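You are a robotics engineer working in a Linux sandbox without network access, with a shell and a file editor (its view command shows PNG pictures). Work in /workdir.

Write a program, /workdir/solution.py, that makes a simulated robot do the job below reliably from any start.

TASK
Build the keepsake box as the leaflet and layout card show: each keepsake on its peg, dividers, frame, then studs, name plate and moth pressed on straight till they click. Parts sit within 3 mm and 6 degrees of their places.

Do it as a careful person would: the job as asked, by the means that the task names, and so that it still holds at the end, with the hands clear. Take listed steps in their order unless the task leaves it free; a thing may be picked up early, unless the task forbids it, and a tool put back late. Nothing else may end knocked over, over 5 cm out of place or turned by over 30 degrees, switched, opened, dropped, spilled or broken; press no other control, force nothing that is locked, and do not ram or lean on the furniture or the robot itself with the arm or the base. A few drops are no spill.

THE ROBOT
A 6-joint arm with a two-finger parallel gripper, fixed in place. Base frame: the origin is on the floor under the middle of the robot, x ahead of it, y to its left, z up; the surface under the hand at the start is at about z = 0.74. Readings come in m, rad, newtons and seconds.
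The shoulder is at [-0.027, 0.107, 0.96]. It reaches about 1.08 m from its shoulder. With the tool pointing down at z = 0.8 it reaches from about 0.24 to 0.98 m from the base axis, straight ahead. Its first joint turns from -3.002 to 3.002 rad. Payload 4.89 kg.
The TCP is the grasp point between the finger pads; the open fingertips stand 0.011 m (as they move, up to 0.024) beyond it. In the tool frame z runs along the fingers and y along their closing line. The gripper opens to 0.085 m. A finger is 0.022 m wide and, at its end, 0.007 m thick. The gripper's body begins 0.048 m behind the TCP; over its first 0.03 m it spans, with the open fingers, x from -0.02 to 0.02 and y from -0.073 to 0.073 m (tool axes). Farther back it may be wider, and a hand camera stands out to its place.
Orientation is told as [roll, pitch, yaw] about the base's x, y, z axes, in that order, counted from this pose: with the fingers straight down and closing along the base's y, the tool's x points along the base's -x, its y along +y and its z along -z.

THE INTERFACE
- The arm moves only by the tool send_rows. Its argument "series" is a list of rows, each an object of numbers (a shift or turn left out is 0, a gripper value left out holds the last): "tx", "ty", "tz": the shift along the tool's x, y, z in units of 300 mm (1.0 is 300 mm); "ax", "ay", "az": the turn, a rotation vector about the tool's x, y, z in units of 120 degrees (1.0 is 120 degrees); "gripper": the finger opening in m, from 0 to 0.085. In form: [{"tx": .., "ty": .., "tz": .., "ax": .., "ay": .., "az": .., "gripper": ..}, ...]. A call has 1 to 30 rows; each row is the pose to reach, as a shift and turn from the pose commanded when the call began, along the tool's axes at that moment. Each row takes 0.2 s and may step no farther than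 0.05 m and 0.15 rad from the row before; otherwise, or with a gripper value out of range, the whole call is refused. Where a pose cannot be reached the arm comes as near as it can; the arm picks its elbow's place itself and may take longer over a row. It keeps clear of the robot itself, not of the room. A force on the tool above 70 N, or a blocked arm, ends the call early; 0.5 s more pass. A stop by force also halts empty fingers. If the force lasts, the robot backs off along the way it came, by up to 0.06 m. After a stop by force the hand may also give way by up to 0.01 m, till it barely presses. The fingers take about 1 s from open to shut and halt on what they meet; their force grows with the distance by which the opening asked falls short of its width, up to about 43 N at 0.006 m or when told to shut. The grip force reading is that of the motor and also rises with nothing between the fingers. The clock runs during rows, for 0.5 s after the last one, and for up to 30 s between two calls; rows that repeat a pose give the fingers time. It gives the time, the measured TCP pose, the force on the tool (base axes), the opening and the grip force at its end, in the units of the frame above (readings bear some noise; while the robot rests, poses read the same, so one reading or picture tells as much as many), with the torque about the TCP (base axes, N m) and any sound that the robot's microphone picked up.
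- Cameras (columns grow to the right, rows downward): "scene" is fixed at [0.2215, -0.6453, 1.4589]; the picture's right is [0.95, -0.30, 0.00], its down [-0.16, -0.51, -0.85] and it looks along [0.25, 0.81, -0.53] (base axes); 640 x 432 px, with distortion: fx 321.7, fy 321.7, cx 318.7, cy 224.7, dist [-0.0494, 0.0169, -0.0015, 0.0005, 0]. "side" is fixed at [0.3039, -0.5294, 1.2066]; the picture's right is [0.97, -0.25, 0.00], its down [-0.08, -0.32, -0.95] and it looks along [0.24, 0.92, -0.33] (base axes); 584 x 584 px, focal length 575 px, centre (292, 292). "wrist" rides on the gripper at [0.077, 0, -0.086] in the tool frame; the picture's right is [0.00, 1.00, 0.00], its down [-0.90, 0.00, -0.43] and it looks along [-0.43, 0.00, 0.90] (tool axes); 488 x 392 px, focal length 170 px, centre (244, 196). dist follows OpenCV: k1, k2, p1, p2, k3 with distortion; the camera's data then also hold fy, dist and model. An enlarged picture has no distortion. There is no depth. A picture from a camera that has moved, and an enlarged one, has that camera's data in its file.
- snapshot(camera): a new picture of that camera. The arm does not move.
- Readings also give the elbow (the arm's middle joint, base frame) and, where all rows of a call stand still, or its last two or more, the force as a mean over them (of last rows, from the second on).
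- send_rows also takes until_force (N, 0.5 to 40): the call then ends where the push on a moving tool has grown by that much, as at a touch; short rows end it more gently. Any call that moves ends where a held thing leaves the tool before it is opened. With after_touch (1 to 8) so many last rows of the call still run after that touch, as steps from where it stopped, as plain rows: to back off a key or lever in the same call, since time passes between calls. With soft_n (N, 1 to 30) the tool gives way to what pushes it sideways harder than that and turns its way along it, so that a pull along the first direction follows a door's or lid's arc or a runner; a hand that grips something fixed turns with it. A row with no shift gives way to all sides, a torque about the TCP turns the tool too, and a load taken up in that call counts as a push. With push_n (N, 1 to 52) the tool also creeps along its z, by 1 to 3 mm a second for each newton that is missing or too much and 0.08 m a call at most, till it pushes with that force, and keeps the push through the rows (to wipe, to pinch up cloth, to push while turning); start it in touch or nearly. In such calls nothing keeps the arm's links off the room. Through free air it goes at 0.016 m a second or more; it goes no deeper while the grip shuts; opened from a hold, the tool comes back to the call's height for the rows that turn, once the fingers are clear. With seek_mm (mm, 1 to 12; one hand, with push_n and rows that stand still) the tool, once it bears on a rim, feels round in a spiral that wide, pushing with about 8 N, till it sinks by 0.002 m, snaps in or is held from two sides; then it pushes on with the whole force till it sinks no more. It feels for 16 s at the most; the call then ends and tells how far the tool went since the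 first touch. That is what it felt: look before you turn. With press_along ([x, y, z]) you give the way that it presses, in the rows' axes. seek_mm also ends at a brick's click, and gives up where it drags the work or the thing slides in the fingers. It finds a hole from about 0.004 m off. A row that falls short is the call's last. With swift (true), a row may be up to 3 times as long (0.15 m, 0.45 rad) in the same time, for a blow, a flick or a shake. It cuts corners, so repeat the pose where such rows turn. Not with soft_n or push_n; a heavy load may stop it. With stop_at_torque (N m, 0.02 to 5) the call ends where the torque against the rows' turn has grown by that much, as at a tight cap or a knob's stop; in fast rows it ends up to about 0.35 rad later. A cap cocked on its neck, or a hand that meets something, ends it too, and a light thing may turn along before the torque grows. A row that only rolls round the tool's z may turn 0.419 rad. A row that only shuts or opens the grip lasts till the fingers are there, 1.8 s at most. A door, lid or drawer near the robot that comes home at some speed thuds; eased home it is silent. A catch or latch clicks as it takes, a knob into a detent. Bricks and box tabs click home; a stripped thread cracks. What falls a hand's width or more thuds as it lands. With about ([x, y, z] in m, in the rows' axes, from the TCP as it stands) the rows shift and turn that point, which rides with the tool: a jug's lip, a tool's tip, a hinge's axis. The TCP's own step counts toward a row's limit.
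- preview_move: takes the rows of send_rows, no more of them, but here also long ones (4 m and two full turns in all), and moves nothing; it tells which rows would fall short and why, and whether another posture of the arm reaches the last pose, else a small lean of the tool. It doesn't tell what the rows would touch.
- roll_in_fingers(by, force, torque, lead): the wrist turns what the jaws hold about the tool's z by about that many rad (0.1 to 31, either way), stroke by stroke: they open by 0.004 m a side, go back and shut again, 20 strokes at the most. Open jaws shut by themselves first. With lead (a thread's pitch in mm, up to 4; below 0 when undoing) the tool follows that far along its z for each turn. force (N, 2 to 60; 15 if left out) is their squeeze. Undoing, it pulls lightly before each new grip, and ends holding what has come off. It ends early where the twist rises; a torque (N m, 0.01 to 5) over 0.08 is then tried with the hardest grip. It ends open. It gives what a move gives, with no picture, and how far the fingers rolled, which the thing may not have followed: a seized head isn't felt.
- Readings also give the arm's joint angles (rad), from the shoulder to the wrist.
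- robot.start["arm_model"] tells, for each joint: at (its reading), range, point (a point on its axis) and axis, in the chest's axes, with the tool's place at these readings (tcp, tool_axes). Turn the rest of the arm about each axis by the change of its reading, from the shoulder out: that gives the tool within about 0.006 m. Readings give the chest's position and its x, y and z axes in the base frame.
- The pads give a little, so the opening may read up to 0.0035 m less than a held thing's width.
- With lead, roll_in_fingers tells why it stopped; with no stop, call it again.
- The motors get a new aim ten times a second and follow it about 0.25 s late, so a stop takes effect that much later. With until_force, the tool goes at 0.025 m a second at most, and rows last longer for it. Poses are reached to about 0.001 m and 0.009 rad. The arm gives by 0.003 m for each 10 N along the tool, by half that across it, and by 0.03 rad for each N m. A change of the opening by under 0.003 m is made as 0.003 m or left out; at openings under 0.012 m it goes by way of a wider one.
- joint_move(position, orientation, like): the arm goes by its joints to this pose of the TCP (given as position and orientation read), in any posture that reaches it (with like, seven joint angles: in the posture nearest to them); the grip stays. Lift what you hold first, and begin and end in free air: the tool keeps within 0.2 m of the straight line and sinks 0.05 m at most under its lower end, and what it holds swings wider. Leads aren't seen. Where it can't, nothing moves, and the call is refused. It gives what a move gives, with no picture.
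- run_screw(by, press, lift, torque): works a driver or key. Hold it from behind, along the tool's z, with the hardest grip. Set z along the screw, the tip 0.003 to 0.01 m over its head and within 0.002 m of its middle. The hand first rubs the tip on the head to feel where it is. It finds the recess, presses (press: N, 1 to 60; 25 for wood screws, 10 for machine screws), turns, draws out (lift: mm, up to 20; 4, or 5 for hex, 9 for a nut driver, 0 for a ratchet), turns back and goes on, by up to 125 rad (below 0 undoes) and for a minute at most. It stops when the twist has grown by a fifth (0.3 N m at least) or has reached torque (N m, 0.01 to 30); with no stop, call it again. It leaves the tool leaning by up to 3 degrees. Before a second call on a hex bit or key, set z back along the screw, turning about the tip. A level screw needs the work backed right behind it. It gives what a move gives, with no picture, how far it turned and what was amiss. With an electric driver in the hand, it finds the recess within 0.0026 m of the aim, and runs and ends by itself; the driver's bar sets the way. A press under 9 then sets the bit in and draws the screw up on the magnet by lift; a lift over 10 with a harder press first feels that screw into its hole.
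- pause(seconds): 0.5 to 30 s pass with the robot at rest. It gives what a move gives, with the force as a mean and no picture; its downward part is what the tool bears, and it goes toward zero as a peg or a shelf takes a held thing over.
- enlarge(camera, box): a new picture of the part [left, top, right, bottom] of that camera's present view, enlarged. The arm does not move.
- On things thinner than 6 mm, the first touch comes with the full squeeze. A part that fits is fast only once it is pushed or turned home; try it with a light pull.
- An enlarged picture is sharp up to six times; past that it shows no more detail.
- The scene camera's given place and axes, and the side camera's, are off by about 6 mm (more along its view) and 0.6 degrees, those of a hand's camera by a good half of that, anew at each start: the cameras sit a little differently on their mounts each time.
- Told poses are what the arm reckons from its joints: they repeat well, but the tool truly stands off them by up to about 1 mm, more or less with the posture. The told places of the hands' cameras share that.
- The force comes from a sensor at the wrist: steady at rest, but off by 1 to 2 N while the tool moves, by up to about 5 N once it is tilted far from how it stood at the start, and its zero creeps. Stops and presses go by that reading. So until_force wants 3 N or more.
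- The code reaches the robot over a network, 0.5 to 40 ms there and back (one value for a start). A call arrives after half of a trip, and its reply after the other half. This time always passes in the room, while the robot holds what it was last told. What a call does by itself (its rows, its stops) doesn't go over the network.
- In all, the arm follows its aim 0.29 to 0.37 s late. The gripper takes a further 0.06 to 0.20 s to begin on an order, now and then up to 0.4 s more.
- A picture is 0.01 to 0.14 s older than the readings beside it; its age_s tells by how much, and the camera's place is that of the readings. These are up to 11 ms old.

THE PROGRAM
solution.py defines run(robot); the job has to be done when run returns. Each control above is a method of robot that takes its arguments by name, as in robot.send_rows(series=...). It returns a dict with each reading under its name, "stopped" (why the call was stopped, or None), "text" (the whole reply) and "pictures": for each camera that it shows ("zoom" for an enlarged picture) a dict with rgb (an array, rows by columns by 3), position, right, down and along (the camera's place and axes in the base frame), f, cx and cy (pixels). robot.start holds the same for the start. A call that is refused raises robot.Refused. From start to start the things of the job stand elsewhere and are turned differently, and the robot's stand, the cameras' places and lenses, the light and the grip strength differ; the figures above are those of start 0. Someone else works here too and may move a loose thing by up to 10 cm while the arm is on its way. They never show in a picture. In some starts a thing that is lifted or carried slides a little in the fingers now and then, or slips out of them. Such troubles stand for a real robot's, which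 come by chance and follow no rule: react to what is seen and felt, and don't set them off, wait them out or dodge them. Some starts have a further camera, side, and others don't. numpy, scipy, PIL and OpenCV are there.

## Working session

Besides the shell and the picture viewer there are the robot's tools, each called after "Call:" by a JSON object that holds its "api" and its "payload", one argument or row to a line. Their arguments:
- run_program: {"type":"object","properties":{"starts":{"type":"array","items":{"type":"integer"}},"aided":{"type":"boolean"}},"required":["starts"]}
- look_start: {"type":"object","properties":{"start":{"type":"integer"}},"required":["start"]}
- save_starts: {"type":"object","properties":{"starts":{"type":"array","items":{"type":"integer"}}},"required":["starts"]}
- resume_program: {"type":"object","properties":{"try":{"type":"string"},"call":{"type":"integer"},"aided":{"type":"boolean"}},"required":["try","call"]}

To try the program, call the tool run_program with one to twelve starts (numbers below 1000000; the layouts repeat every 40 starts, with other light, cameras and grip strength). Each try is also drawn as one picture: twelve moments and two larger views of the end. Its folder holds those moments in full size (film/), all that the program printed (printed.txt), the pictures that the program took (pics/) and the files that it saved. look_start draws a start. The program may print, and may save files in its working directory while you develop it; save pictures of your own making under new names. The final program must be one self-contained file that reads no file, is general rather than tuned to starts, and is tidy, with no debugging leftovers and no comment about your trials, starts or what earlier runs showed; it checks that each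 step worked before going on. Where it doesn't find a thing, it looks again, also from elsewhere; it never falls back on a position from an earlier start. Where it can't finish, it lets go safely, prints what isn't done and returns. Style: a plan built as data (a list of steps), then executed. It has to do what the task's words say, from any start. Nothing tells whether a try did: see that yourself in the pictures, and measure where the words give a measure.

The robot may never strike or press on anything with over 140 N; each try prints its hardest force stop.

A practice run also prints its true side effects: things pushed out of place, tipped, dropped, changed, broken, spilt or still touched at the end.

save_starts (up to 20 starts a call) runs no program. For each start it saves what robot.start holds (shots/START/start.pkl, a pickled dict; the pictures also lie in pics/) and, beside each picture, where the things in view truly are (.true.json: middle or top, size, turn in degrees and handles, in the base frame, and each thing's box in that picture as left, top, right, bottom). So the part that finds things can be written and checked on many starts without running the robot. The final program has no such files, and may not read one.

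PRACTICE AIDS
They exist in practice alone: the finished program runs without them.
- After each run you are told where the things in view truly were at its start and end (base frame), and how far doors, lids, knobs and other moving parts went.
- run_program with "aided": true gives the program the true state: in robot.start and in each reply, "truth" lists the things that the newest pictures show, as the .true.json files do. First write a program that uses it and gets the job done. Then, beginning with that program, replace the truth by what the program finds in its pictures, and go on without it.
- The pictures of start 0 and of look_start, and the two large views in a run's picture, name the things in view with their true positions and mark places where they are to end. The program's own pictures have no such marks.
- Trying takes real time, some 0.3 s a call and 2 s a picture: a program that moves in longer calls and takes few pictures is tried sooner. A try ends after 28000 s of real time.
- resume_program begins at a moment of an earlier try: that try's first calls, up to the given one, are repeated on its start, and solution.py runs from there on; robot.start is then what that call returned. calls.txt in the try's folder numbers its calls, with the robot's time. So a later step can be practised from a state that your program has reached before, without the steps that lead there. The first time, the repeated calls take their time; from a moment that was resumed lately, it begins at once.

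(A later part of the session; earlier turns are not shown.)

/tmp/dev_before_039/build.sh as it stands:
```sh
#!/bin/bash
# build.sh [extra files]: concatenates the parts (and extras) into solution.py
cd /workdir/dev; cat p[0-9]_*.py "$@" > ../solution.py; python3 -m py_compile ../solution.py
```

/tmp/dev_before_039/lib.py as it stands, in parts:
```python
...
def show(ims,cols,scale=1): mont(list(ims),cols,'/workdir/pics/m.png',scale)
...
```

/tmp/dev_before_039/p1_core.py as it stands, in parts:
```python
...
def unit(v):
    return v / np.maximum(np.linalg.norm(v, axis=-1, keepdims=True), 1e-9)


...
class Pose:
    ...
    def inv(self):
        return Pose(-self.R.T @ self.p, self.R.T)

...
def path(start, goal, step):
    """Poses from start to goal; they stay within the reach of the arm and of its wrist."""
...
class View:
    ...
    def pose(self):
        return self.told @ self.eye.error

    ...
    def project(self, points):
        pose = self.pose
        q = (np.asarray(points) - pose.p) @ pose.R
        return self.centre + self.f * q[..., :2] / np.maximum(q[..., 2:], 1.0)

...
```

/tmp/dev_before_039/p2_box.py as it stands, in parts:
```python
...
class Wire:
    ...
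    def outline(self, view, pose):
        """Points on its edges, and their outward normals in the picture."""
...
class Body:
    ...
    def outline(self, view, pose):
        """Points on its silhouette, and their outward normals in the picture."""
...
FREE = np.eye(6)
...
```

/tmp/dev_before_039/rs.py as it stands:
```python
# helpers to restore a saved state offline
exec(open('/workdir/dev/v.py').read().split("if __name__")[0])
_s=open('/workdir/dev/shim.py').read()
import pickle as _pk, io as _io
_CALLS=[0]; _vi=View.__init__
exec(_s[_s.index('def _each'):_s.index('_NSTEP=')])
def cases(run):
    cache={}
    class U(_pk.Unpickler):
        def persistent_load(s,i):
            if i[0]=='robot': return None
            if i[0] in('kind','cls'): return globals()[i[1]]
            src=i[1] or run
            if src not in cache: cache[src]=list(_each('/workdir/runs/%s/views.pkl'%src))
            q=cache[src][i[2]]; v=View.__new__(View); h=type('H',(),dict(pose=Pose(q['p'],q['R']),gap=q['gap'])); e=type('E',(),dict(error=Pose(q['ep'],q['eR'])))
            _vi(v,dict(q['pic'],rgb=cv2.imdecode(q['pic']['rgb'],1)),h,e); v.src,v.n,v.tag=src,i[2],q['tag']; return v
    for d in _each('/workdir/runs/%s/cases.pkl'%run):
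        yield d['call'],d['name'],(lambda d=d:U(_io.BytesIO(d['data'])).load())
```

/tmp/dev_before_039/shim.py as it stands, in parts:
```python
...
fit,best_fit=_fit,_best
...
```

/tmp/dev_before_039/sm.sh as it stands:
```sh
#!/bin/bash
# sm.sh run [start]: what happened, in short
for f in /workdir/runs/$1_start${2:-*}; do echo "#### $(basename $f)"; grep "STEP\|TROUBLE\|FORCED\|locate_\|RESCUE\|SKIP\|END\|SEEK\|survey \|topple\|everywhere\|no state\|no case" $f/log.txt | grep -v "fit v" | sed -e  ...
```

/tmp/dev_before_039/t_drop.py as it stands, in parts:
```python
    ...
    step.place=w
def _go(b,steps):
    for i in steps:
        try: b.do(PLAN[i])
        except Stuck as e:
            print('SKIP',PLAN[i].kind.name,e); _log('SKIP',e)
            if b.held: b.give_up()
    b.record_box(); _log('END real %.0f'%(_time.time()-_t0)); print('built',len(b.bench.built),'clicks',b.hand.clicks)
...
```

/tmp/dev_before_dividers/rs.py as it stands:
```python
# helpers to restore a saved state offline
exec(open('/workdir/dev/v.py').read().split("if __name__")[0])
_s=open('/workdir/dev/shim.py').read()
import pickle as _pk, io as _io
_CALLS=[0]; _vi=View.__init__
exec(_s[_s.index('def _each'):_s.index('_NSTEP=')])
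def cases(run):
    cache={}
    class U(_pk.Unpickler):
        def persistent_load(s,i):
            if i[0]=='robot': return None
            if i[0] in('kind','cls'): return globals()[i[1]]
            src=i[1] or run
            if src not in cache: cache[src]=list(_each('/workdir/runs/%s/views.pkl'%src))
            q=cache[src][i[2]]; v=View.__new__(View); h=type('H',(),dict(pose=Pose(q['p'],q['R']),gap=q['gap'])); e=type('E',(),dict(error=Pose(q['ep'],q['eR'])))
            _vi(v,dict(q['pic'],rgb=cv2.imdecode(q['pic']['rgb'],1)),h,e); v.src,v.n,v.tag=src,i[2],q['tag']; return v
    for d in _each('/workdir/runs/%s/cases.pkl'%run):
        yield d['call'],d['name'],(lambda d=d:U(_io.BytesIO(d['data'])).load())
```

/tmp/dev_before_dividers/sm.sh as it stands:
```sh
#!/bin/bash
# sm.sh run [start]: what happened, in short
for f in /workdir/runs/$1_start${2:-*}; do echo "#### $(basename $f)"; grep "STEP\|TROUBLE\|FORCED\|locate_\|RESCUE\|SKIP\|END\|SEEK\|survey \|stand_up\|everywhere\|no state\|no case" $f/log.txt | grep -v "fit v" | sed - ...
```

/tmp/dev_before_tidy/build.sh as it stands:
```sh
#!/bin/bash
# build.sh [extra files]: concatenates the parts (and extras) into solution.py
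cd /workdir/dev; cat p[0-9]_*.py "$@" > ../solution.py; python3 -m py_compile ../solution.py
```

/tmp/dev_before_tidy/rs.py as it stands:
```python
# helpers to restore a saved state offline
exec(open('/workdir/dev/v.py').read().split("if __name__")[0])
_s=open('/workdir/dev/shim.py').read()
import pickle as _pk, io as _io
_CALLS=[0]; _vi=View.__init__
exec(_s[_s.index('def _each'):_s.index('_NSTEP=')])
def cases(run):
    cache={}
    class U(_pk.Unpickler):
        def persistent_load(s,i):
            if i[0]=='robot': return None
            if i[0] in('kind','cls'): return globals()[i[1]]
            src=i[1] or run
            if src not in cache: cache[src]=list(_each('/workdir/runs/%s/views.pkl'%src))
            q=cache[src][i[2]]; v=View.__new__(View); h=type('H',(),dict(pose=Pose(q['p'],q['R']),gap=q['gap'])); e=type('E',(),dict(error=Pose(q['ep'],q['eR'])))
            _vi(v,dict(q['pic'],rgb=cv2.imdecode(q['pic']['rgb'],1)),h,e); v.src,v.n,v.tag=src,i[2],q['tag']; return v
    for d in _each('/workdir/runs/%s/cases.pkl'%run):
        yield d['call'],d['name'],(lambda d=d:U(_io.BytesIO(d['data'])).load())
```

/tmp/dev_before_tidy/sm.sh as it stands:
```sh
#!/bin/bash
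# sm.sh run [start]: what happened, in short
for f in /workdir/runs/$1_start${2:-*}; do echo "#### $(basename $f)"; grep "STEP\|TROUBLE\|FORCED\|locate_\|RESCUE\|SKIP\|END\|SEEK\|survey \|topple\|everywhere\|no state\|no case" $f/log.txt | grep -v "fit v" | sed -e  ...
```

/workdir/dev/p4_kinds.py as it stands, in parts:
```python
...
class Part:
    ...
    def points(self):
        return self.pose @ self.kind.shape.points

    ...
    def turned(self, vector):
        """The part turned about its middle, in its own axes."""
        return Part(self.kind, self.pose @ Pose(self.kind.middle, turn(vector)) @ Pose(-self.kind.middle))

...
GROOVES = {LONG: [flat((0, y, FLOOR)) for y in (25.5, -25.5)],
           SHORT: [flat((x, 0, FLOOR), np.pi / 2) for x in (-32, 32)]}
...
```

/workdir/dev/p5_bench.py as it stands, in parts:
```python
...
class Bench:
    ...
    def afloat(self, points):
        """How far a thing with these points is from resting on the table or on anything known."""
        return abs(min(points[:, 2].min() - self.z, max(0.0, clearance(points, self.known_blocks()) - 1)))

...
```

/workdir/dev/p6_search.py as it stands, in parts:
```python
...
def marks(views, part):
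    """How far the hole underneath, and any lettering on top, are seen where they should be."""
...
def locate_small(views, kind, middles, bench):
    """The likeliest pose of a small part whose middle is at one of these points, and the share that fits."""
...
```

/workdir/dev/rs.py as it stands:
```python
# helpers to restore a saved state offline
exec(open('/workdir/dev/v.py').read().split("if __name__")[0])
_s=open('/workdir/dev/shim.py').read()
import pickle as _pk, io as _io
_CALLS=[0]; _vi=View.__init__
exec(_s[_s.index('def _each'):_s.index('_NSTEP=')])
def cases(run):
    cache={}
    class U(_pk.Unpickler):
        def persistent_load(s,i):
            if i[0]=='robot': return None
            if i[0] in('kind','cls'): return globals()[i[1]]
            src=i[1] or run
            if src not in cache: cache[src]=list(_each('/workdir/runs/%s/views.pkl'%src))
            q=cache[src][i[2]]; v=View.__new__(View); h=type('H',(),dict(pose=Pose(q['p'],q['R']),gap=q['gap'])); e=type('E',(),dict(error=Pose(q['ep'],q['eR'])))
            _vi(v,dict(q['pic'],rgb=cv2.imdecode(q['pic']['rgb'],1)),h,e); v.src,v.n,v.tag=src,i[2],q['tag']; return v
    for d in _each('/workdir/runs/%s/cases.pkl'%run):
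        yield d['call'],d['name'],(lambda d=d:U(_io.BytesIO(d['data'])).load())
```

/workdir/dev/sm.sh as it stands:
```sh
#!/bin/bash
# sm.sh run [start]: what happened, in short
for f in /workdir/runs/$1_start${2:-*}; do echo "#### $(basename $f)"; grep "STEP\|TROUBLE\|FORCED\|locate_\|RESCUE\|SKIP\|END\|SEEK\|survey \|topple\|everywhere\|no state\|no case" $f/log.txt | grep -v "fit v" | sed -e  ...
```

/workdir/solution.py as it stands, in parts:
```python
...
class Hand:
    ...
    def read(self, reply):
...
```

View /workdir/pics/m.png

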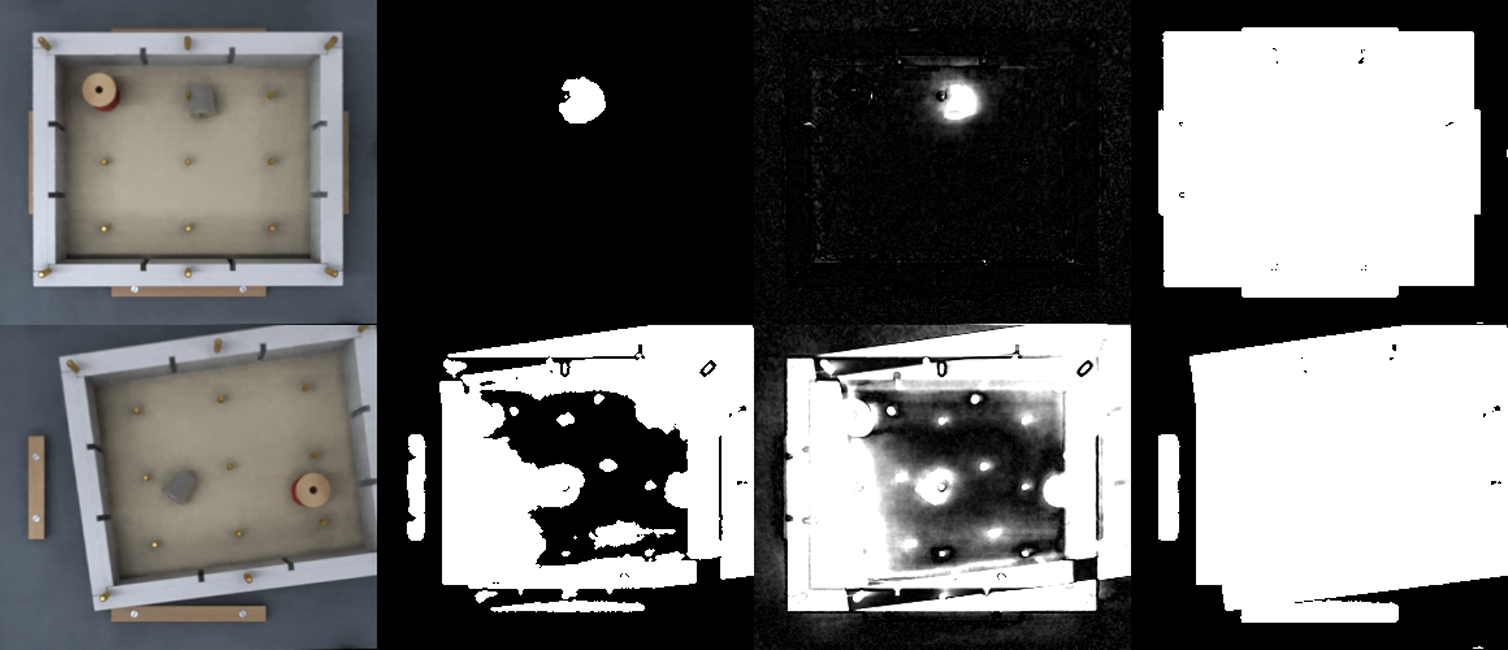

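```bash
cd /workdir && python3 - <<'E'
p='dev/t_drop.py'; s=open(p).read()
s=s.replace("""def _go(b,steps):
    for i in steps:
""","""def _go(b,steps):
    for i in steps:
        if i-steps[0]-len([p for p in b.bench.built][steps[0]:])>=2: break
""")
open(p,'w').write(s)
E
awk 'length>120{print FILENAME": "FNR}' dev/p[0-9]_*.py; bash dev/build.sh shim.py t_drop.py t_4.py && wc -l solution.py
```

```text
2431 solution.py
```

Call:
{"api": "run_program", "payload": {
  "starts": [122,123,126,127,130,131,132,135]
}}

```text
start 122: the program ran to its end; ended at 2844 s after 1691 calls; force stops 0; side effects: none; picture: runs/039_start122/film.png
truly, at the start (base frame, m): long divider middle [0.841, 0.4, 0.76], turned -45.0 degrees; short divider middle [0.816, 0.375, 0.76], turned -45.0 degrees; long divider middle [0.89, 0.449, 0.76], turned -45.0 degrees; short divider middle [0.865, 0.424, 0.76], turned -45.0 degrees; red thread reel middle [0.598, 0.296, 0.754], turned 127.0 degrees; silver thimble middle [0.723, 0.575, 0.752], turned 90.0 degrees; blue melon bead middle [0.882, 0.222, 0.75], turned -5.0 degrees; chess pawn middle [0.631, 0.245, 0.755], turned -93.0 degrees; clay flower middle [0.649, 0.34, 0.751], turned -154.0 degrees; brass bell middle [0.682, 0.189, 0.754], turned 65.0 degrees; wooden acorn middle [0.761, 0.185, 0.754], turned 46.0 degrees; china drawer pull middle [0.831, 0.254, 0.752], turned -33.0 degrees; green thread bobbin middle [0.507, 0.371, 0.75], turned 34.0 degrees; face frame middle [0.325, 0.681, 0.746], turned -47.0 degrees; corner stud middle [0.661, 0.642, 0.745], turned -75.0 degrees; corner stud middle [0.493, 0.784, 0.745], turned 44.0 degrees
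truly, at the end (base frame, m): long divider middle [0.602, 0.53, 0.761], turned -45.0 degrees; short divider middle [0.561, 0.534, 0.761], turned 45.0 degrees; long divider middle [0.565, 0.494, 0.761], turned -45.0 degrees; short divider middle [0.606, 0.49, 0.761], turned 45.0 degrees; red thread reel middle [0.575, 0.594, 0.76], turned 119.0 degrees; silver thimble middle [0.62, 0.548, 0.757], turned 81.0 degrees; blue melon bead middle [0.665, 0.503, 0.756], turned 31.0 degrees; chess pawn middle [0.538, 0.558, 0.76], turned -61.0 degrees; clay flower middle [0.583, 0.512, 0.757], turned -150.0 degrees; brass bell middle [0.628, 0.467, 0.76], turned 53.0 degrees; wooden acorn middle [0.502, 0.521, 0.759], turned 103.0 degrees; china drawer pull middle [0.547, 0.476, 0.758], turned 96.0 degrees; green thread bobbin middle [0.593, 0.43, 0.756], turned 41.0 degrees; face frame middle [0.583, 0.512, 0.784], turned 135.0 degrees; corner stud middle [0.598, 0.385, 0.796], turned -15.0 degrees; corner stud middle [0.456, 0.526, 0.796], turned -134.0 degrees
reel: it is no longer where it was seen
flower: it slid in the fingers
built 20 clicks 6
drops 15

start 123: the program ran to its end; ended at 1351 s after 919 calls; force stops 0; side effects: none; picture: runs/039_start123/film.png
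truly, at the start (base frame, m): long divider middle [0.876, 0.293, 0.76], turned -45.0 degrees; short divider middle [0.851, 0.269, 0.76], turned -45.0 degrees; long divider middle [0.926, 0.343, 0.76], turned -45.0 degrees; short divider middle [0.901, 0.318, 0.76], turned -45.0 degrees; red thread reel middle [0.856, 0.104, 0.754], turned -33.0 degrees; silver thimble middle [0.735, 0.248, 0.752], turned -71.0 degrees; blue melon bead middle [0.643, 0.203, 0.75], turned 45.0 degrees; chess pawn middle [0.811, 0.405, 0.755], turned -53.0 degrees; clay flower middle [0.83, 0.166, 0.751], turned 134.0 degrees; brass bell middle [0.723, 0.138, 0.754], turned 12.0 degrees; wooden acorn middle [0.551, 0.256, 0.754], turned -87.0 degrees; china drawer pull middle [0.822, 0.48, 0.752], turned -111.0 degrees; green thread bobbin middle [0.698, 0.216, 0.75], turned 17.0 degrees; face frame middle [0.356, 0.638, 0.746], turned 135.0 degrees; corner stud middle [0.422, 0.433, 0.745], turned -141.0 degrees; corner stud middle [0.529, 0.771, 0.745], turned -45.0 degrees
truly, at the end (base frame, m): long divider middle [0.636, 0.425, 0.761], turned -45.0 degrees; short divider middle [0.595, 0.429, 0.761], turned 45.0 degrees; long divider middle [0.6, 0.389, 0.761], turned -45.0 degrees; short divider middle [0.641, 0.384, 0.761], turned 45.0 degrees; red thread reel middle [0.609, 0.488, 0.76], turned 17.0 degrees; silver thimble middle [0.654, 0.443, 0.757], turned -47.0 degrees; blue melon bead middle [0.7, 0.398, 0.756], turned 84.0 degrees; chess pawn middle [0.573, 0.452, 0.76], turned -14.0 degrees; clay flower middle [0.619, 0.407, 0.757], turned 166.0 degrees; brass bell middle [0.664, 0.362, 0.76], turned 28.0 degrees; wooden acorn middle [0.537, 0.416, 0.759],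 turned -60.0 degrees; china drawer pull middle [0.582, 0.371, 0.758], turned -111.0 degrees; green thread bobbin middle [0.628, 0.326, 0.756], turned 40.0 degrees; face frame middle [0.618, 0.407, 0.784], turned -45.0 degrees; corner stud middle [0.746, 0.393, 0.796], turned -130.0 degrees; corner stud middle [0.604, 0.534, 0.796], turned -42.0 degrees
built 20 clicks 6
drops 7

start 126: the program ran to its end; ended at 1815 s after 1152 calls; force stops 0; side effects: none; picture: runs/039_start126/film.png
truly, at the start (base frame, m): long divider middle [0.911, 0.329, 0.76], turned -45.0 degrees; short divider middle [0.887, 0.304, 0.76], turned -45.0 degrees; long divider middle [0.961, 0.378, 0.76], turned -45.0 degrees; short divider middle [0.936, 0.354, 0.76], turned -45.0 degrees; red thread reel middle [0.766, 0.192, 0.754], turned -61.0 degrees; silver thimble middle [0.835, 0.244, 0.752], turned -37.0 degrees; blue melon bead middle [0.817, 0.302, 0.75], turned -124.0 degrees; chess pawn middle [0.816, 0.159, 0.755], turned -178.0 degrees; clay flower middle [0.606, 0.272, 0.751], turned -84.0 degrees; brass bell middle [0.713, 0.226, 0.754], turned -151.0 degrees; wooden acorn middle [0.843, 0.12, 0.754], turned -113.0 degrees; china drawer pull middle [0.513, 0.403, 0.752], turned 28.0 degrees; green thread bobbin middle [0.854, 0.425, 0.75], turned 134.0 degrees; face frame middle [0.371, 0.656, 0.746], turned 143.0 degrees; corner stud middle [0.578, 0.567, 0.745], turned 170.0 degrees; corner stud middle [0.65, 0.63, 0.745], turned -129.0 degrees
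truly, at the end (base frame, m): long divider middle [0.672, 0.46, 0.761], turned -44.0 degrees; short divider middle [0.632, 0.464, 0.761], turned 45.0 degrees; long divider middle [0.637, 0.424, 0.761], turned 136.0 degrees; short divider middle [0.678, 0.419, 0.761], turned 45.0 degrees; red thread reel middle [0.645, 0.523, 0.76], turned -22.0 degrees; silver thimble middle [0.69, 0.478, 0.757], turned -19.0 degrees; blue melon bead middle [0.735, 0.433, 0.756], turned -89.0 degrees; chess pawn middle [0.609, 0.486, 0.76], turned -59.0 degrees; clay flower middle [0.654, 0.442, 0.757], turned -60.0 degrees; brass bell middle [0.7, 0.397, 0.76], turned -171.0 degrees; wooden acorn middle [0.573, 0.45, 0.759], turned -41.0 degrees; china drawer pull middle [0.619, 0.406, 0.758], turned 27.0 degrees; green thread bobbin middle [0.664, 0.361, 0.756], turned -54.0 degrees; face frame middle [0.655, 0.442, 0.784], turned -44.0 degrees; corner stud middle [0.782, 0.428, 0.796], turned -22.0 degrees; corner stud middle [0.67, 0.315, 0.796], turned 81.0 degrees
built 20 clicks 6
drops 8

start 127: the program ran to its end; ended at 2667 s after 1551 calls; force stops 0; side effects: none; picture: runs/039_start127/film.png
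truly, at the start (base frame, m): long divider middle [0.805, 0.364, 0.76], turned -45.0 degrees; short divider middle [0.781, 0.34, 0.76], turned -45.0 degrees; long divider middle [0.855, 0.414, 0.76], turned -45.0 degrees; short divider middle [0.83, 0.389, 0.76], turned -45.0 degrees; red thread reel middle [0.685, 0.363, 0.754], turned 157.0 degrees; silver thimble middle [0.95, 0.471, 0.752], turned 13.0 degrees; blue melon bead middle [0.413, 0.4, 0.75], turned -13.0 degrees; chess pawn middle [0.5, 0.315, 0.755], turned -139.0 degrees; clay flower middle [0.717, 0.163, 0.751], turned 110.0 degrees; brass bell middle [0.734, 0.242, 0.754], turned 163.0 degrees; wooden acorn middle [0.647, 0.248, 0.754], turned 142.0 degrees; china drawer pull middle [0.776, 0.129, 0.752], turned 33.0 degrees; green thread bobbin middle [0.833, 0.219, 0.75], turned -73.0 degrees; face frame middle [0.28, 0.653, 0.746], turned -36.0 degrees; corner stud middle [0.677, 0.571, 0.745], turned -4.0 degrees; corner stud middle [0.378, 0.451, 0.745], turned 22.0 degrees
truly, at the end (base frame, m): long divider middle [0.566, 0.496, 0.761], turned -45.0 degrees; short divider middle [0.525, 0.501, 0.761], turned 45.0 degrees; long divider middle [0.53, 0.46, 0.761], turned -45.0 degrees; short divider middle [0.57, 0.455, 0.761], turned 45.0 degrees; red thread reel middle [0.538, 0.56, 0.76], turned -175.0 degrees; silver thimble middle [0.584, 0.514, 0.757], turned -18.0 degrees; blue melon bead middle [0.629, 0.469, 0.756], turned -3.0 degrees; chess pawn middle [0.502, 0.524, 0.76], turned -129.0 degrees; clay flower middle [0.547, 0.478, 0.757], turned 154.0 degrees; brass bell middle [0.594, 0.433, 0.76], turned 143.0 degrees; wooden acorn middle [0.466, 0.487, 0.759], turned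 -29.0 degrees; china drawer pull middle [0.511, 0.442, 0.758], turned 70.0 degrees; green thread bobbin middle [0.557, 0.397, 0.756], turned -51.0 degrees; face frame middle [0.548, 0.478, 0.784], turned 135.0 degrees; corner stud middle [0.533, 0.606, 0.796], turned 30.0 degrees; corner stud middle [0.42, 0.492, 0.796], turned 132.0 degrees
flower: it is no longer where it was seen
SKIP stud it could not be set upright
built 19 clicks 5
drops 10

start 130: the program ran to its end; ended at 2205 s after 1235 calls; force stops 0; side effects: none; picture: runs/039_start130/film.png
truly, at the start (base frame, m): long divider middle [0.876, 0.294, 0.76], turned -45.0 degrees; short divider middle [0.851, 0.269, 0.76], turned -45.0 degrees; long divider middle [0.925, 0.343, 0.76], turned -45.0 degrees; short divider middle [0.901, 0.319, 0.76], turned -45.0 degrees; red thread reel middle [0.947, 0.392, 0.754], turned -125.0 degrees; silver thimble middle [0.856, 0.207, 0.752], turned -158.0 degrees; blue melon bead middle [0.433, 0.409, 0.75], turned -119.0 degrees; chess pawn middle [0.756, 0.058, 0.755], turned 76.0 degrees; clay flower middle [0.651, 0.231, 0.751], turned 143.0 degrees; brass bell middle [0.713, 0.267, 0.754], turned 48.0 degrees; wooden acorn middle [0.862, 0.097, 0.754], turned -21.0 degrees; china drawer pull middle [0.733, 0.48, 0.752], turned 127.0 degrees; green thread bobbin middle [0.795, 0.447, 0.75], turned 160.0 degrees; face frame middle [0.381, 0.547, 0.746], turned -138.0 degrees; corner stud middle [0.36, 0.759, 0.745], turned 53.0 degrees; corner stud middle [0.628, 0.581, 0.745], turned -159.0 degrees
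truly, at the end (base frame, m): long divider middle [0.637, 0.425, 0.761], turned -45.0 degrees; short divider middle [0.597, 0.429, 0.761], turned 45.0 degrees; long divider middle [0.601, 0.388, 0.761], turned -45.0 degrees; short divider middle [0.642, 0.384, 0.761], turned 45.0 degrees; red thread reel middle [0.609, 0.487, 0.76], turned -83.0 degrees; silver thimble middle [0.655, 0.442, 0.757], turned -133.0 degrees; blue melon bead middle [0.7, 0.397, 0.756], turned -101.0 degrees; chess pawn middle [0.573, 0.451, 0.76], turned 122.0 degrees; clay flower middle [0.62, 0.406, 0.757], turned 90.0 degrees; brass bell middle [0.665, 0.362, 0.76], turned -18.0 degrees; wooden acorn middle [0.538, 0.415, 0.759], turned 24.0 degrees; china drawer pull middle [0.583, 0.371, 0.758], turned 131.0 degrees; green thread bobbin middle [0.629, 0.325, 0.756], turned 164.0 degrees; face frame middle [0.62, 0.406, 0.784], turned 135.0 degrees; corner stud middle [0.492, 0.42, 0.796], turned 137.0 degrees; corner stud middle [0.746, 0.393, 0.796], turned 174.0 degrees
name plate: it is no longer where it was seen
SKIP name plate it was not found
moth: what the fingers closed on is 0 mm wide
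built 19 clicks 5
drops 6

start 131: the program ran to its end; ended at 3548 s after 1931 calls; force stops 0; side effects: none; picture: runs/039_start131/film.png
truly, at the start (base frame, m): long divider middle [0.841, 0.329, 0.76], turned -45.0 degrees; short divider middle [0.816, 0.304, 0.76], turned -45.0 degrees; long divider middle [0.89, 0.378, 0.76], turned -45.0 degrees; short divider middle [0.865, 0.354, 0.76], turned -45.0 degrees; red thread reel middle [0.724, 0.323, 0.754], turned -180.0 degrees; silver thimble middle [0.967, 0.417, 0.752], turned 36.0 degrees; blue melon bead middle [0.77, 0.139, 0.75], turned 74.0 degrees; chess pawn middle [0.695, 0.264, 0.755], turned -21.0 degrees; clay flower middle [0.833, 0.167, 0.751], turned -140.0 degrees; brass bell middle [0.696, 0.523, 0.754], turned 70.0 degrees; wooden acorn middle [0.69, 0.198, 0.754], turned 1.0 degrees; china drawer pull middle [0.542, 0.276, 0.752], turned -37.0 degrees; green thread bobbin middle [0.898, 0.209, 0.75], turned 26.0 degrees; face frame middle [0.317, 0.579, 0.746], turned -52.0 degrees; corner stud middle [0.509, 0.631, 0.745], turned -33.0 degrees; corner stud middle [0.32, 0.797, 0.745], turned -107.0 degrees
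truly, at the end (base frame, m): long divider middle [0.602, 0.46, 0.761], turned 134.0 degrees; short divider middle [0.561, 0.465, 0.761], turned 44.0 degrees; long divider middle [0.565, 0.425, 0.761], turned -46.0 degrees; short divider middle [0.606, 0.419, 0.761], turned 44.0 degrees; red thread reel middle [0.575, 0.523, 0.76], turned -145.0 degrees; silver thimble middle [0.62, 0.478, 0.757], turned 23.0 degrees; blue melon bead middle [0.664, 0.432, 0.756], turned -137.0 degrees; chess pawn middle [0.538, 0.488, 0.76], turned 10.0 degrees; clay flower middle [0.583, 0.442, 0.757], turned -106.0 degrees; brass bell middle [0.628, 0.397, 0.76], turned 21.0 degrees; wooden acorn middle [0.502, 0.452, 0.759], turned 168.0 degrees; china drawer pull middle [0.547, 0.407, 0.758], turned 112.0 degrees; green thread bobbin middle [0.592, 0.361, 0.756], turned 58.0 degrees; face frame middle [0.583, 0.442, 0.784], turned 134.0 degrees; corner stud middle [0.596, 0.315, 0.796], turned -136.0 degrees; corner stud middle [0.57, 0.57, 0.796], turned 54.0 degrees
bead: there is no room to grip it
bead: there is no room to grip it
bead: there is no room to grip it
stud: what the fingers closed on is 0 mm wide
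stud: what the fingers closed on is 0 mm wide
stud: what the fingers closed on is 0 mm wide
stud: what the fingers closed on is 0 mm wide
stud: what the fingers closed on is 0 mm wide
stud: what the fingers closed on is 0 mm wide
built 20 clicks 6
drops 14

start 132: the program ran to its end; ended at 3492 s after 1954 calls; force stops 1, the hardest at 70 N; side effects: none; picture: runs/039_start132/film.png
truly, at the start (base frame, m): long divider middle [0.77, 0.329, 0.76], turned -45.0 degrees; short divider middle [0.745, 0.304, 0.76], turned -45.0 degrees; long divider middle [0.819, 0.379, 0.76], turned -45.0 degrees; short divider middle [0.795, 0.354, 0.76], turned -45.0 degrees; red thread reel middle [0.309, 0.454, 0.754], turned 146.0 degrees; silver thimble middle [0.463, 0.305, 0.752], turned -108.0 degrees; blue melon bead middle [0.671, 0.139, 0.75], turned -23.0 degrees; chess pawn middle [0.596, 0.21, 0.755], turned -93.0 degrees; clay flower middle [0.559, 0.238, 0.751], turned -61.0 degrees; brass bell middle [0.797, 0.193, 0.754], turned 86.0 degrees; wooden acorn middle [0.561, 0.163, 0.754], turned 57.0 degrees; china drawer pull middle [0.416, 0.348, 0.752], turned -85.0 degrees; green thread bobbin middle [0.637, 0.353, 0.75], turned 20.0 degrees; face frame middle [0.225, 0.637, 0.746], turned -43.0 degrees; corner stud middle [0.356, 0.876, 0.745], turned -167.0 degrees; corner stud middle [0.444, 0.655, 0.745], turned -148.0 degrees
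truly, at the end (base frame, m): long divider middle [0.532, 0.46, 0.761], turned 135.0 degrees; short divider middle [0.491, 0.465, 0.761], turned 45.0 degrees; long divider middle [0.496, 0.424, 0.761], turned 135.0 degrees; short divider middle [0.537, 0.419, 0.761], turned 45.0 degrees; red thread reel middle [0.504, 0.524, 0.76], turned 65.0 degrees; silver thimble middle [0.549, 0.478, 0.757], turned -107.0 degrees; blue melon bead middle [0.595, 0.433, 0.756], turned 12.0 degrees; chess pawn middle [0.468, 0.487, 0.76], turned -57.0 degrees; clay flower middle [0.514, 0.442, 0.757], turned -50.0 degrees; brass bell middle [0.559, 0.397, 0.76], turned 60.0 degrees; wooden acorn middle [0.432, 0.451, 0.759], turned 104.0 degrees; china drawer pull middle [0.477, 0.406, 0.758], turned -88.0 degrees; green thread bobbin middle [0.523, 0.361, 0.756], turned -40.0 degrees; face frame middle [0.513, 0.443, 0.784], turned 135.0 degrees; corner stud middle [0.64, 0.428, 0.797], turned 9.0 degrees; corner stud middle [0.499, 0.569, 0.796], turned -131.0 degrees
long divider: it does not span the box
stud: it does not go on
stud: it does not go on
stud: it does not go on
stud: it does not go on
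stud: it does not go on
stud: it does not go on
stud: it does not go on
stud: it does not go on
stud: it does not go on
SKIP stud it does not go on
built 19 clicks 5
drops 14

start 135: the program ran to its end; ended at 2453 s after 1398 calls; force stops 0; side effects: none; picture: runs/039_start135/film.png
truly, at the start (base frame, m): long divider middle [0.735, 0.364, 0.76], turned -45.0 degrees; short divider middle [0.71, 0.339, 0.76], turned -45.0 degrees; long divider middle [0.784, 0.414, 0.76], turned -45.0 degrees; short divider middle [0.759, 0.389, 0.76], turned -45.0 degrees; red thread reel middle [0.356, 0.411, 0.754], turned 49.0 degrees; silver thimble middle [0.628, 0.301, 0.752], turned 104.0 degrees; blue melon bead middle [0.533, 0.615, 0.75], turned 0.0 degrees; chess pawn middle [0.687, 0.28, 0.755], turned -49.0 degrees; clay flower middle [0.528, 0.235, 0.751], turned 120.0 degrees; brass bell middle [0.709, 0.196, 0.754], turned -68.0 degrees; wooden acorn middle [0.672, 0.091, 0.754], turned 74.0 degrees; china drawer pull middle [0.872, 0.463, 0.752], turned 76.0 degrees; green thread bobbin middle [0.572, 0.207, 0.75], turned 174.0 degrees; face frame middle [0.186, 0.722, 0.746], turned 55.0 degrees; corner stud middle [0.48, 0.668, 0.745], turned 50.0 degrees; corner stud middle [0.326, 0.826, 0.745], turned -149.0 degrees
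truly, at the end (base frame, m): long divider middle [0.495, 0.495, 0.761], turned 135.0 degrees; short divider middle [0.454, 0.499, 0.761], turned 45.0 degrees; long divider middle [0.459, 0.459, 0.761], turned -45.0 degrees; short divider middle [0.5, 0.454, 0.761], turned 45.0 degrees; red thread reel middle [0.468, 0.558, 0.76], turned -146.0 degrees; silver thimble middle [0.513, 0.512, 0.757], turned 168.0 degrees; blue melon bead middle [0.559, 0.467, 0.756], turned -13.0 degrees; chess pawn middle [0.432, 0.521, 0.76], turned -12.0 degrees; clay flower middle [0.478, 0.477, 0.757], turned 133.0 degrees; brass bell middle [0.523, 0.432, 0.76], turned -92.0 degrees; wooden acorn middle [0.396, 0.485, 0.759], turned 128.0 degrees; china drawer pull middle [0.441, 0.44, 0.758], turned 74.0 degrees; green thread bobbin middle [0.487, 0.395, 0.756], turned -159.0 degrees; face frame middle [0.477, 0.477, 0.784], turned -45.0 degrees; corner stud middle [0.491, 0.349, 0.796], turned -137.0 degrees; corner stud middle [0.463, 0.604, 0.796], turned -159.0 degrees
thimble: what the fingers closed on is 20 mm wide
short divider: a move was stopped: the part slipped out
short divider: it is no longer where it was seen
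built 20 clicks 6
drops 12
```

```bash
cd /workdir && show(){ bash dev/sm.sh 039 $1 | cut -c1-140 | awk '/== STEP/{buf=""} {buf=buf"\n"$0} /SKIP/{print buf}' | head -$2; }; echo 127; show 127 26; echo 130; show 130 22; echo 132; show 132 26
```

```text
127

[883] == STEP 17 stud
[915] survey 2 blobs 2 boards True []
[915] search_everywhere
[942] locate_small v330-333 [267. 61. 18.] tilt 110 pit -2 yaw 179 score -0.0 cpu 3
[952] locate_small v334-337 [-329. 233. 7.] tilt 93 pit 0 yaw 115 score 0.8 cpu 5
[954] grip 31.3 w 18.2 lean 55 play 12 RESCUE then 60 -> tilt 89
[985] locate_small v344-347 [-266. 105. 7.] tilt 85 pit -0 yaw -108 score 0.6 cpu 3
[988] grip 4.6 w 16.0 lean 15 play 12 RESCUE then 60 -> tilt 10
[1023] locate_small v355-358 [-243. 81. 5.] tilt 1 pit 1 yaw 46 score 0.7 cpu 3
[1039] FORCED DROP at [ 107. -130. 85.] tilt 0 pit -0 yaw -60
[1042] !! TROUBLE in travel a move was stopped: the part slipped out (forced)
[1058] locate_small v366-369 [ 122. -161. 8.] tilt 95 pit -1 yaw -156 score 0.6 cpu 3
[1060] grip 6.8 w 16.0 lean 30 play 12 RESCUE then 60 -> tilt 5
[1090] locate_small v375-378 [ 166. -136. 6.] tilt 178 pit -0 yaw 105 score 0.8 cpu 3
[1093] grip 22.9 w 16.0 lean 60 play 12 RESCUE then 48 -> tilt 70
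[1120] locate_small v384-387 [184. -85. 8.] tilt 95 pit 1 yaw -28 score 0.6 cpu 3
[1124] grip 6.4 w 16.0 lean 30 play 12 RESCUE then 60 -> tilt 5
[1154] locate_small v394-397 [212. -63. 6.] tilt 177 pit 2 yaw 46 score 0.9 cpu 3
[1157] grip 24.0 w 16.0 lean 60 play 12 RESCUE then 48 -> tilt 69
[1185] locate_small v403-406 [245. -76. 6.] tilt 179 pit -1 yaw -136 score 0.8 cpu 3
[1188] grip 23.7 w 16.1 lean 60 play 12 RESCUE then 48 -> tilt 72
[1216] locate_small v413-416 [292. -52. 6.] tilt 176 pit -2 yaw -95 score 0.8 cpu 8
[1219] grip 24.6 w 16.3 lean 60 play 12 RESCUE then 48 -> tilt 69
[1245] locate_small v421-424 [286. -88. 8.] tilt 96 pit -0 yaw 137 score 0.6 cpu 3
[1249] grip 6.5 w 16.0 lean 30 play 12 RESCUE then 60 -> tilt 6
130

[889] == STEP 18 name plate
[905] FORCED DROP at [-208. 149. 43.] tilt 0 pit 0 yaw 144
[908] !! TROUBLE in travel a move was stopped: the part slipped out (forced)
[927] locate_small v302-305 [-200. 144. 5.] tilt 179 pit -0 yaw 155 score 0.4 cpu 9
[936] locate_small v306-309 [-217. 152. 4.] tilt 179 pit 0 yaw 155 score 0.4 cpu 9
[939] grip 26.2 w 18.7 lean 30 play 12 RESCUE then 60 -> tilt 90
[942] !! TROUBLE in pick it is no longer where it was seen
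[962] locate_small v317-320 [-217. 152. 4.] tilt 179 pit -0 yaw 155 score 0.4 cpu 11
[971] locate_small v321-324 [-201. 144. 5.] tilt 180 pit 0 yaw 155 score 0.5 cpu 8
[973] grip 25.3 w 18.6 lean 30 play 12 RESCUE then 60 -> tilt 90
[1002] locate_small v331-334 [-269. 107. 13.] tilt 93 pit 18 yaw -154 score -1.0 cpu 8
[1011] locate_small v335-338 [-278. 98. 17.] tilt 135 pit 19 yaw -141 score -1.0 cpu 9
[1044] survey 2 blobs 2 boards True []
[1055] search_everywhere
[1081] locate_small v374-377 [274. 85. 16.] tilt 143 pit 0 yaw 90 score 0.1 cpu 10
[1091] locate_small v378-381 [-277. 100. 7.] tilt 158 pit -2 yaw -147 score -1.1 cpu 8
[1100] locate_small v382-385 [-244. 109. 16.] tilt 151 pit -18 yaw -173 score -1.3 cpu 8
[1109] locate_small v386-389 [-257. 108. 17.] tilt 150 pit -20 yaw -163 score -0.9 cpu 9
[1118] locate_small v390-393 [-265. 108. 7.] tilt 157 pit 0 yaw -141 score -1.1 cpu 8
[1127] locate_small v394-397 [-393. 131. 15.] tilt 128 pit 16 yaw 147 score -0.1 cpu 8
[1127] SKIP it was not found
132

[983] == STEP 15 stud
[1020] locate_small v327-330 [-386. 105. 5.] tilt 1 pit -0 yaw 85 score 0.7 cpu 3
[1042] FORCED DROP at [100. 80. 76.] tilt 0 pit 0 yaw 31
[1045] !! TROUBLE in thread_on a move was stopped: the part slipped out (forced)
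[1064] locate_small v342-345 [100. 80. 63.] tilt 177 pit 3 yaw 45 score 0.5 cpu 6
[1073] locate_small v346-349 [257. 62. 20.] tilt 97 pit 0 yaw 177 score -0.2 cpu 3
[1083] locate_small v350-353 [-154. -85. 6.] tilt 0 pit -0 yaw 65 score 0.7 cpu 6
[1106] SEEK
[1107] !! TROUBLE in thread_on it does not go on
[1130] locate_small v365-368 [ 90. 153. 6.] tilt 1 pit -1 yaw 45 score 0.7 cpu 3
[1152] SEEK
[1153] !! TROUBLE in thread_on it does not go on
[1176] locate_small v380-383 [ 90. 153. 5.] tilt 0 pit -0 yaw 44 score 0.7 cpu 3
[1198] SEEK
[1199] !! TROUBLE in thread_on it does not go on
[1222] locate_small v395-398 [ 90. 154. 5.] tilt 1 pit 1 yaw 86 score 0.7 cpu 3
[1242] SEEK
[1243] !! TROUBLE in thread_on it does not go on
[1266] locate_small v410-413 [ 92. 152. 5.] tilt 1 pit 0 yaw 66 score 0.7 cpu 3
[1288] SEEK
[1289] !! TROUBLE in thread_on it does not go on
[1312] locate_small v425-428 [ 91. 151. 5.] tilt 1 pit 0 yaw 66 score 0.7 cpu 3
[1328] FORCED DROP at [101. 83. 87.] tilt 0 pit 0 yaw 60
[1331] !! TROUBLE in travel a move was stopped: the part slipped out (forced)
[1350] locate_small v438-441 [102. 84. 65.] tilt 166 pit -5 yaw 4 score 0.6 cpu 5
```

```bash
cd /workdir && python3 dev/v.py 4 0.72 039:130:302,303,304,305,331,332,333,334 039:132:342,343,344,345 037:120:420,421,422,423
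```

```text
(no output)
```

View /workdir/pics/m.png

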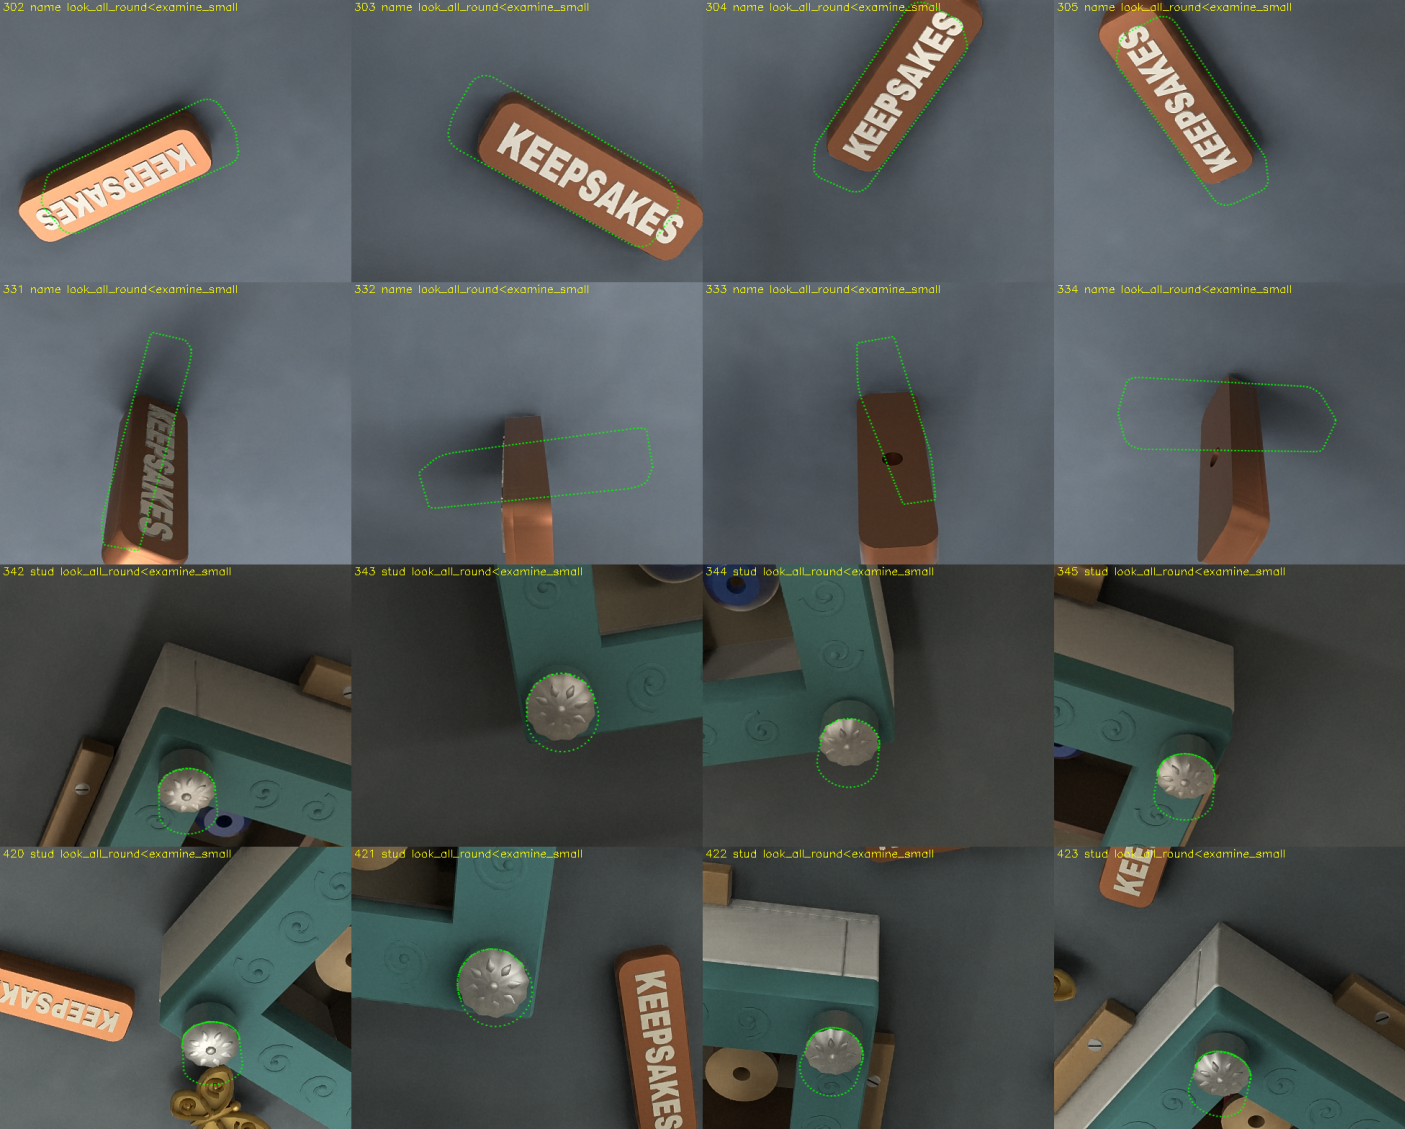

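```bash
cd /workdir && cat > /tmp/a.py <<'E'
exec(open('/workdir/dev/rs.py').read())
ims=[]
want={952:0,1058:0,1120:0,1245:0}
for call,name,ld in cases('039_start127'):
    if call in want:
        views,kind,middles,bench=ld(); part,score=locate_small(views,kind,middles,bench)
        for way in (part,part.turned(np.pi*X)):
            way=Part(kind,way.pose); way.pose,share=fit(views,kind.shape,way.pose,FREE,(2.5,1.0,0.7))
            print(call,'share %.2f marks %.2f afloat %.1f'%(share,marks(views,way),bench.afloat(way.points())),[round(way.pose.R[:,2]@unit(v.pose.p-way.middle),2) for v in views])
        for v in views:
            im=bgr(v,False); c=v.project(part.middle).astype(int)
            for u in v.project(part.pose@kind.shape.outline(v,part.pose)[0]): cv2.circle(im,tuple(np.round(u).astype(int)),0,(0,255,0),-1)
            cv2.circle(im,tuple(v.project(part.pose.p).astype(int)),2,(0,0,255),-1)
            im=cv2.copyMakeBorder(im,70,70,70,70,0); ims.append(cv2.resize(im[c[1]:c[1]+140,c[0]:c[0]+140],(210,210)))
show(ims,8,1)
E
python3 /tmp/a.py; bash dev/sm.sh 039 127 | awk '/STEP 14/,/STEP 17/' | cut -c1-130
```

```text
952 share 0.70 marks 0.30 afloat 0.9 [np.float64(0.44), np.float64(-0.08), np.float64(-0.37), np.float64(-0.56)]
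952 share 0.55 marks -0.45 afloat 2.2 [np.float64(-0.45), np.float64(0.06), np.float64(0.35), np.float64(0.54)]
1058 share 0.67 marks -0.05 afloat 0.1 [np.float64(0.03), np.float64(0.15), np.float64(-0.44), np.float64(-0.65)]
1058 share 0.67 marks 0.00 afloat 0.8 [np.float64(-0.05), np.float64(-0.16), np.float64(0.44), np.float64(0.64)]
1120 share 0.63 marks 0.11 afloat 0.2 [np.float64(-0.44), np.float64(0.21), np.float64(0.02), np.float64(-0.52)]
1120 share 0.61 marks 0.00 afloat 0.4 [np.float64(0.41), np.float64(-0.25), np.float64(-0.06), np.float64(0.49)]
1245 share 0.64 marks -0.03 afloat 0.5 [np.float64(-0.5), np.float64(0.18), np.float64(0.07), np.float64(-0.5)]
1245 share 0.59 marks 0.00 afloat 0.8 [np.float64(0.46), np.float64(-0.24), np.float64(-0.13), np.float64(0.44)]
[740] == STEP 14 stud
[774] == STEP 15 stud
[811] == STEP 16 stud
[829] FORCED DROP at [-107. -82. 86.] tilt 0 pit 0 yaw -135
[832] !! TROUBLE in travel a move was stopped: the part slipped out (forced)
[848] locate_small v288-291 [256. 61. 21.] tilt 93 pit -0 yaw -178 score -0.0 cpu 3
[872] SEEK
[883] == STEP 17 stud
```

View /workdir/pics/m.png

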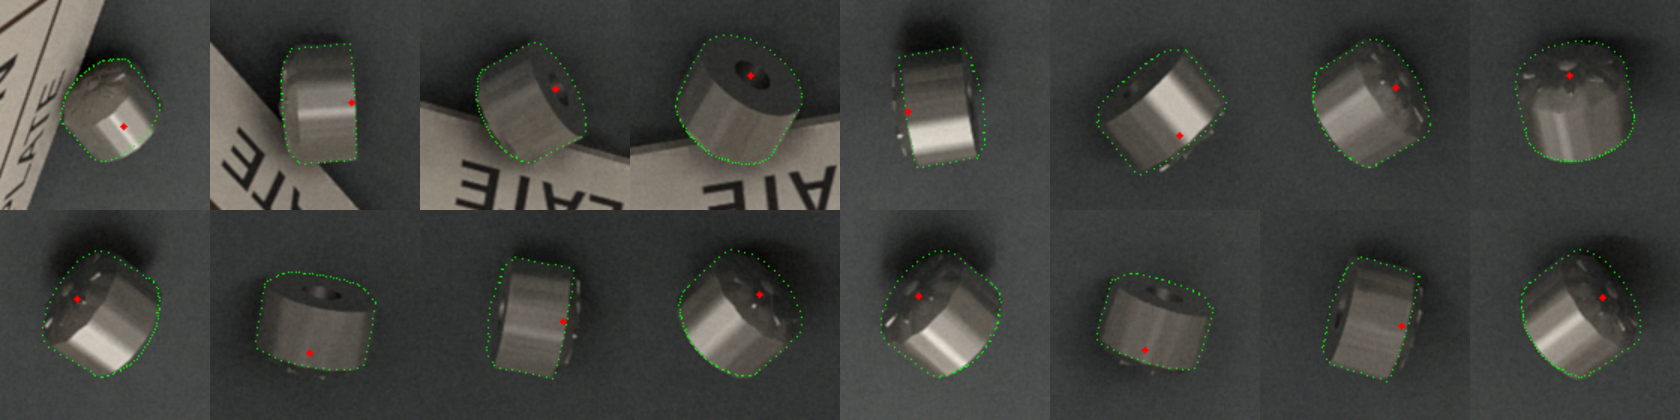

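```bash
cd /workdir && cat > /tmp/a.py <<'E'
exec(open('/workdir/dev/rs.py').read())
import re
out=[]
for run in sorted(os.listdir('runs')):
    if not ('033'<=run[:3]<='039') or run=='038_start134' or not os.path.exists(f'runs/{run}/cases.pkl'): continue
    log=open(f'runs/{run}/log.txt').read()
    for call,name,ld in cases(run):
        if name!='locate_small': continue
        m=re.search(r'\[%d\|\d+\]\s+locate_small .* tilt (\d+) .*score (-?[\d.]+)'%call,log)
        step=re.findall(r'== STEP (\d+)',log[:m.start()])[-1] if m else None
        if not m or step not in('14','15','16','17') or float(m[2])<0.4: continue
        views,kind,middles,bench=ld()
        part,score=locate_small(views,kind,middles,bench)
        ways=[]
        for way in (part,part.turned(np.pi*X)):
            pose,share=fit(views,kind.shape,way.pose,FREE,(2.5,1.0,0.7)); ways.append((pose.p,pose.R,share,bench.afloat(Part(kind,pose).points())))
        out.append((run,call,[v.n for v in views],ways,bench.box.inv()@part.middle))
pickle.dump(out,open('/tmp/studs.pkl','wb')); print(len(out))
E
timeout 570 python3 /tmp/a.py
```

```text
157
```

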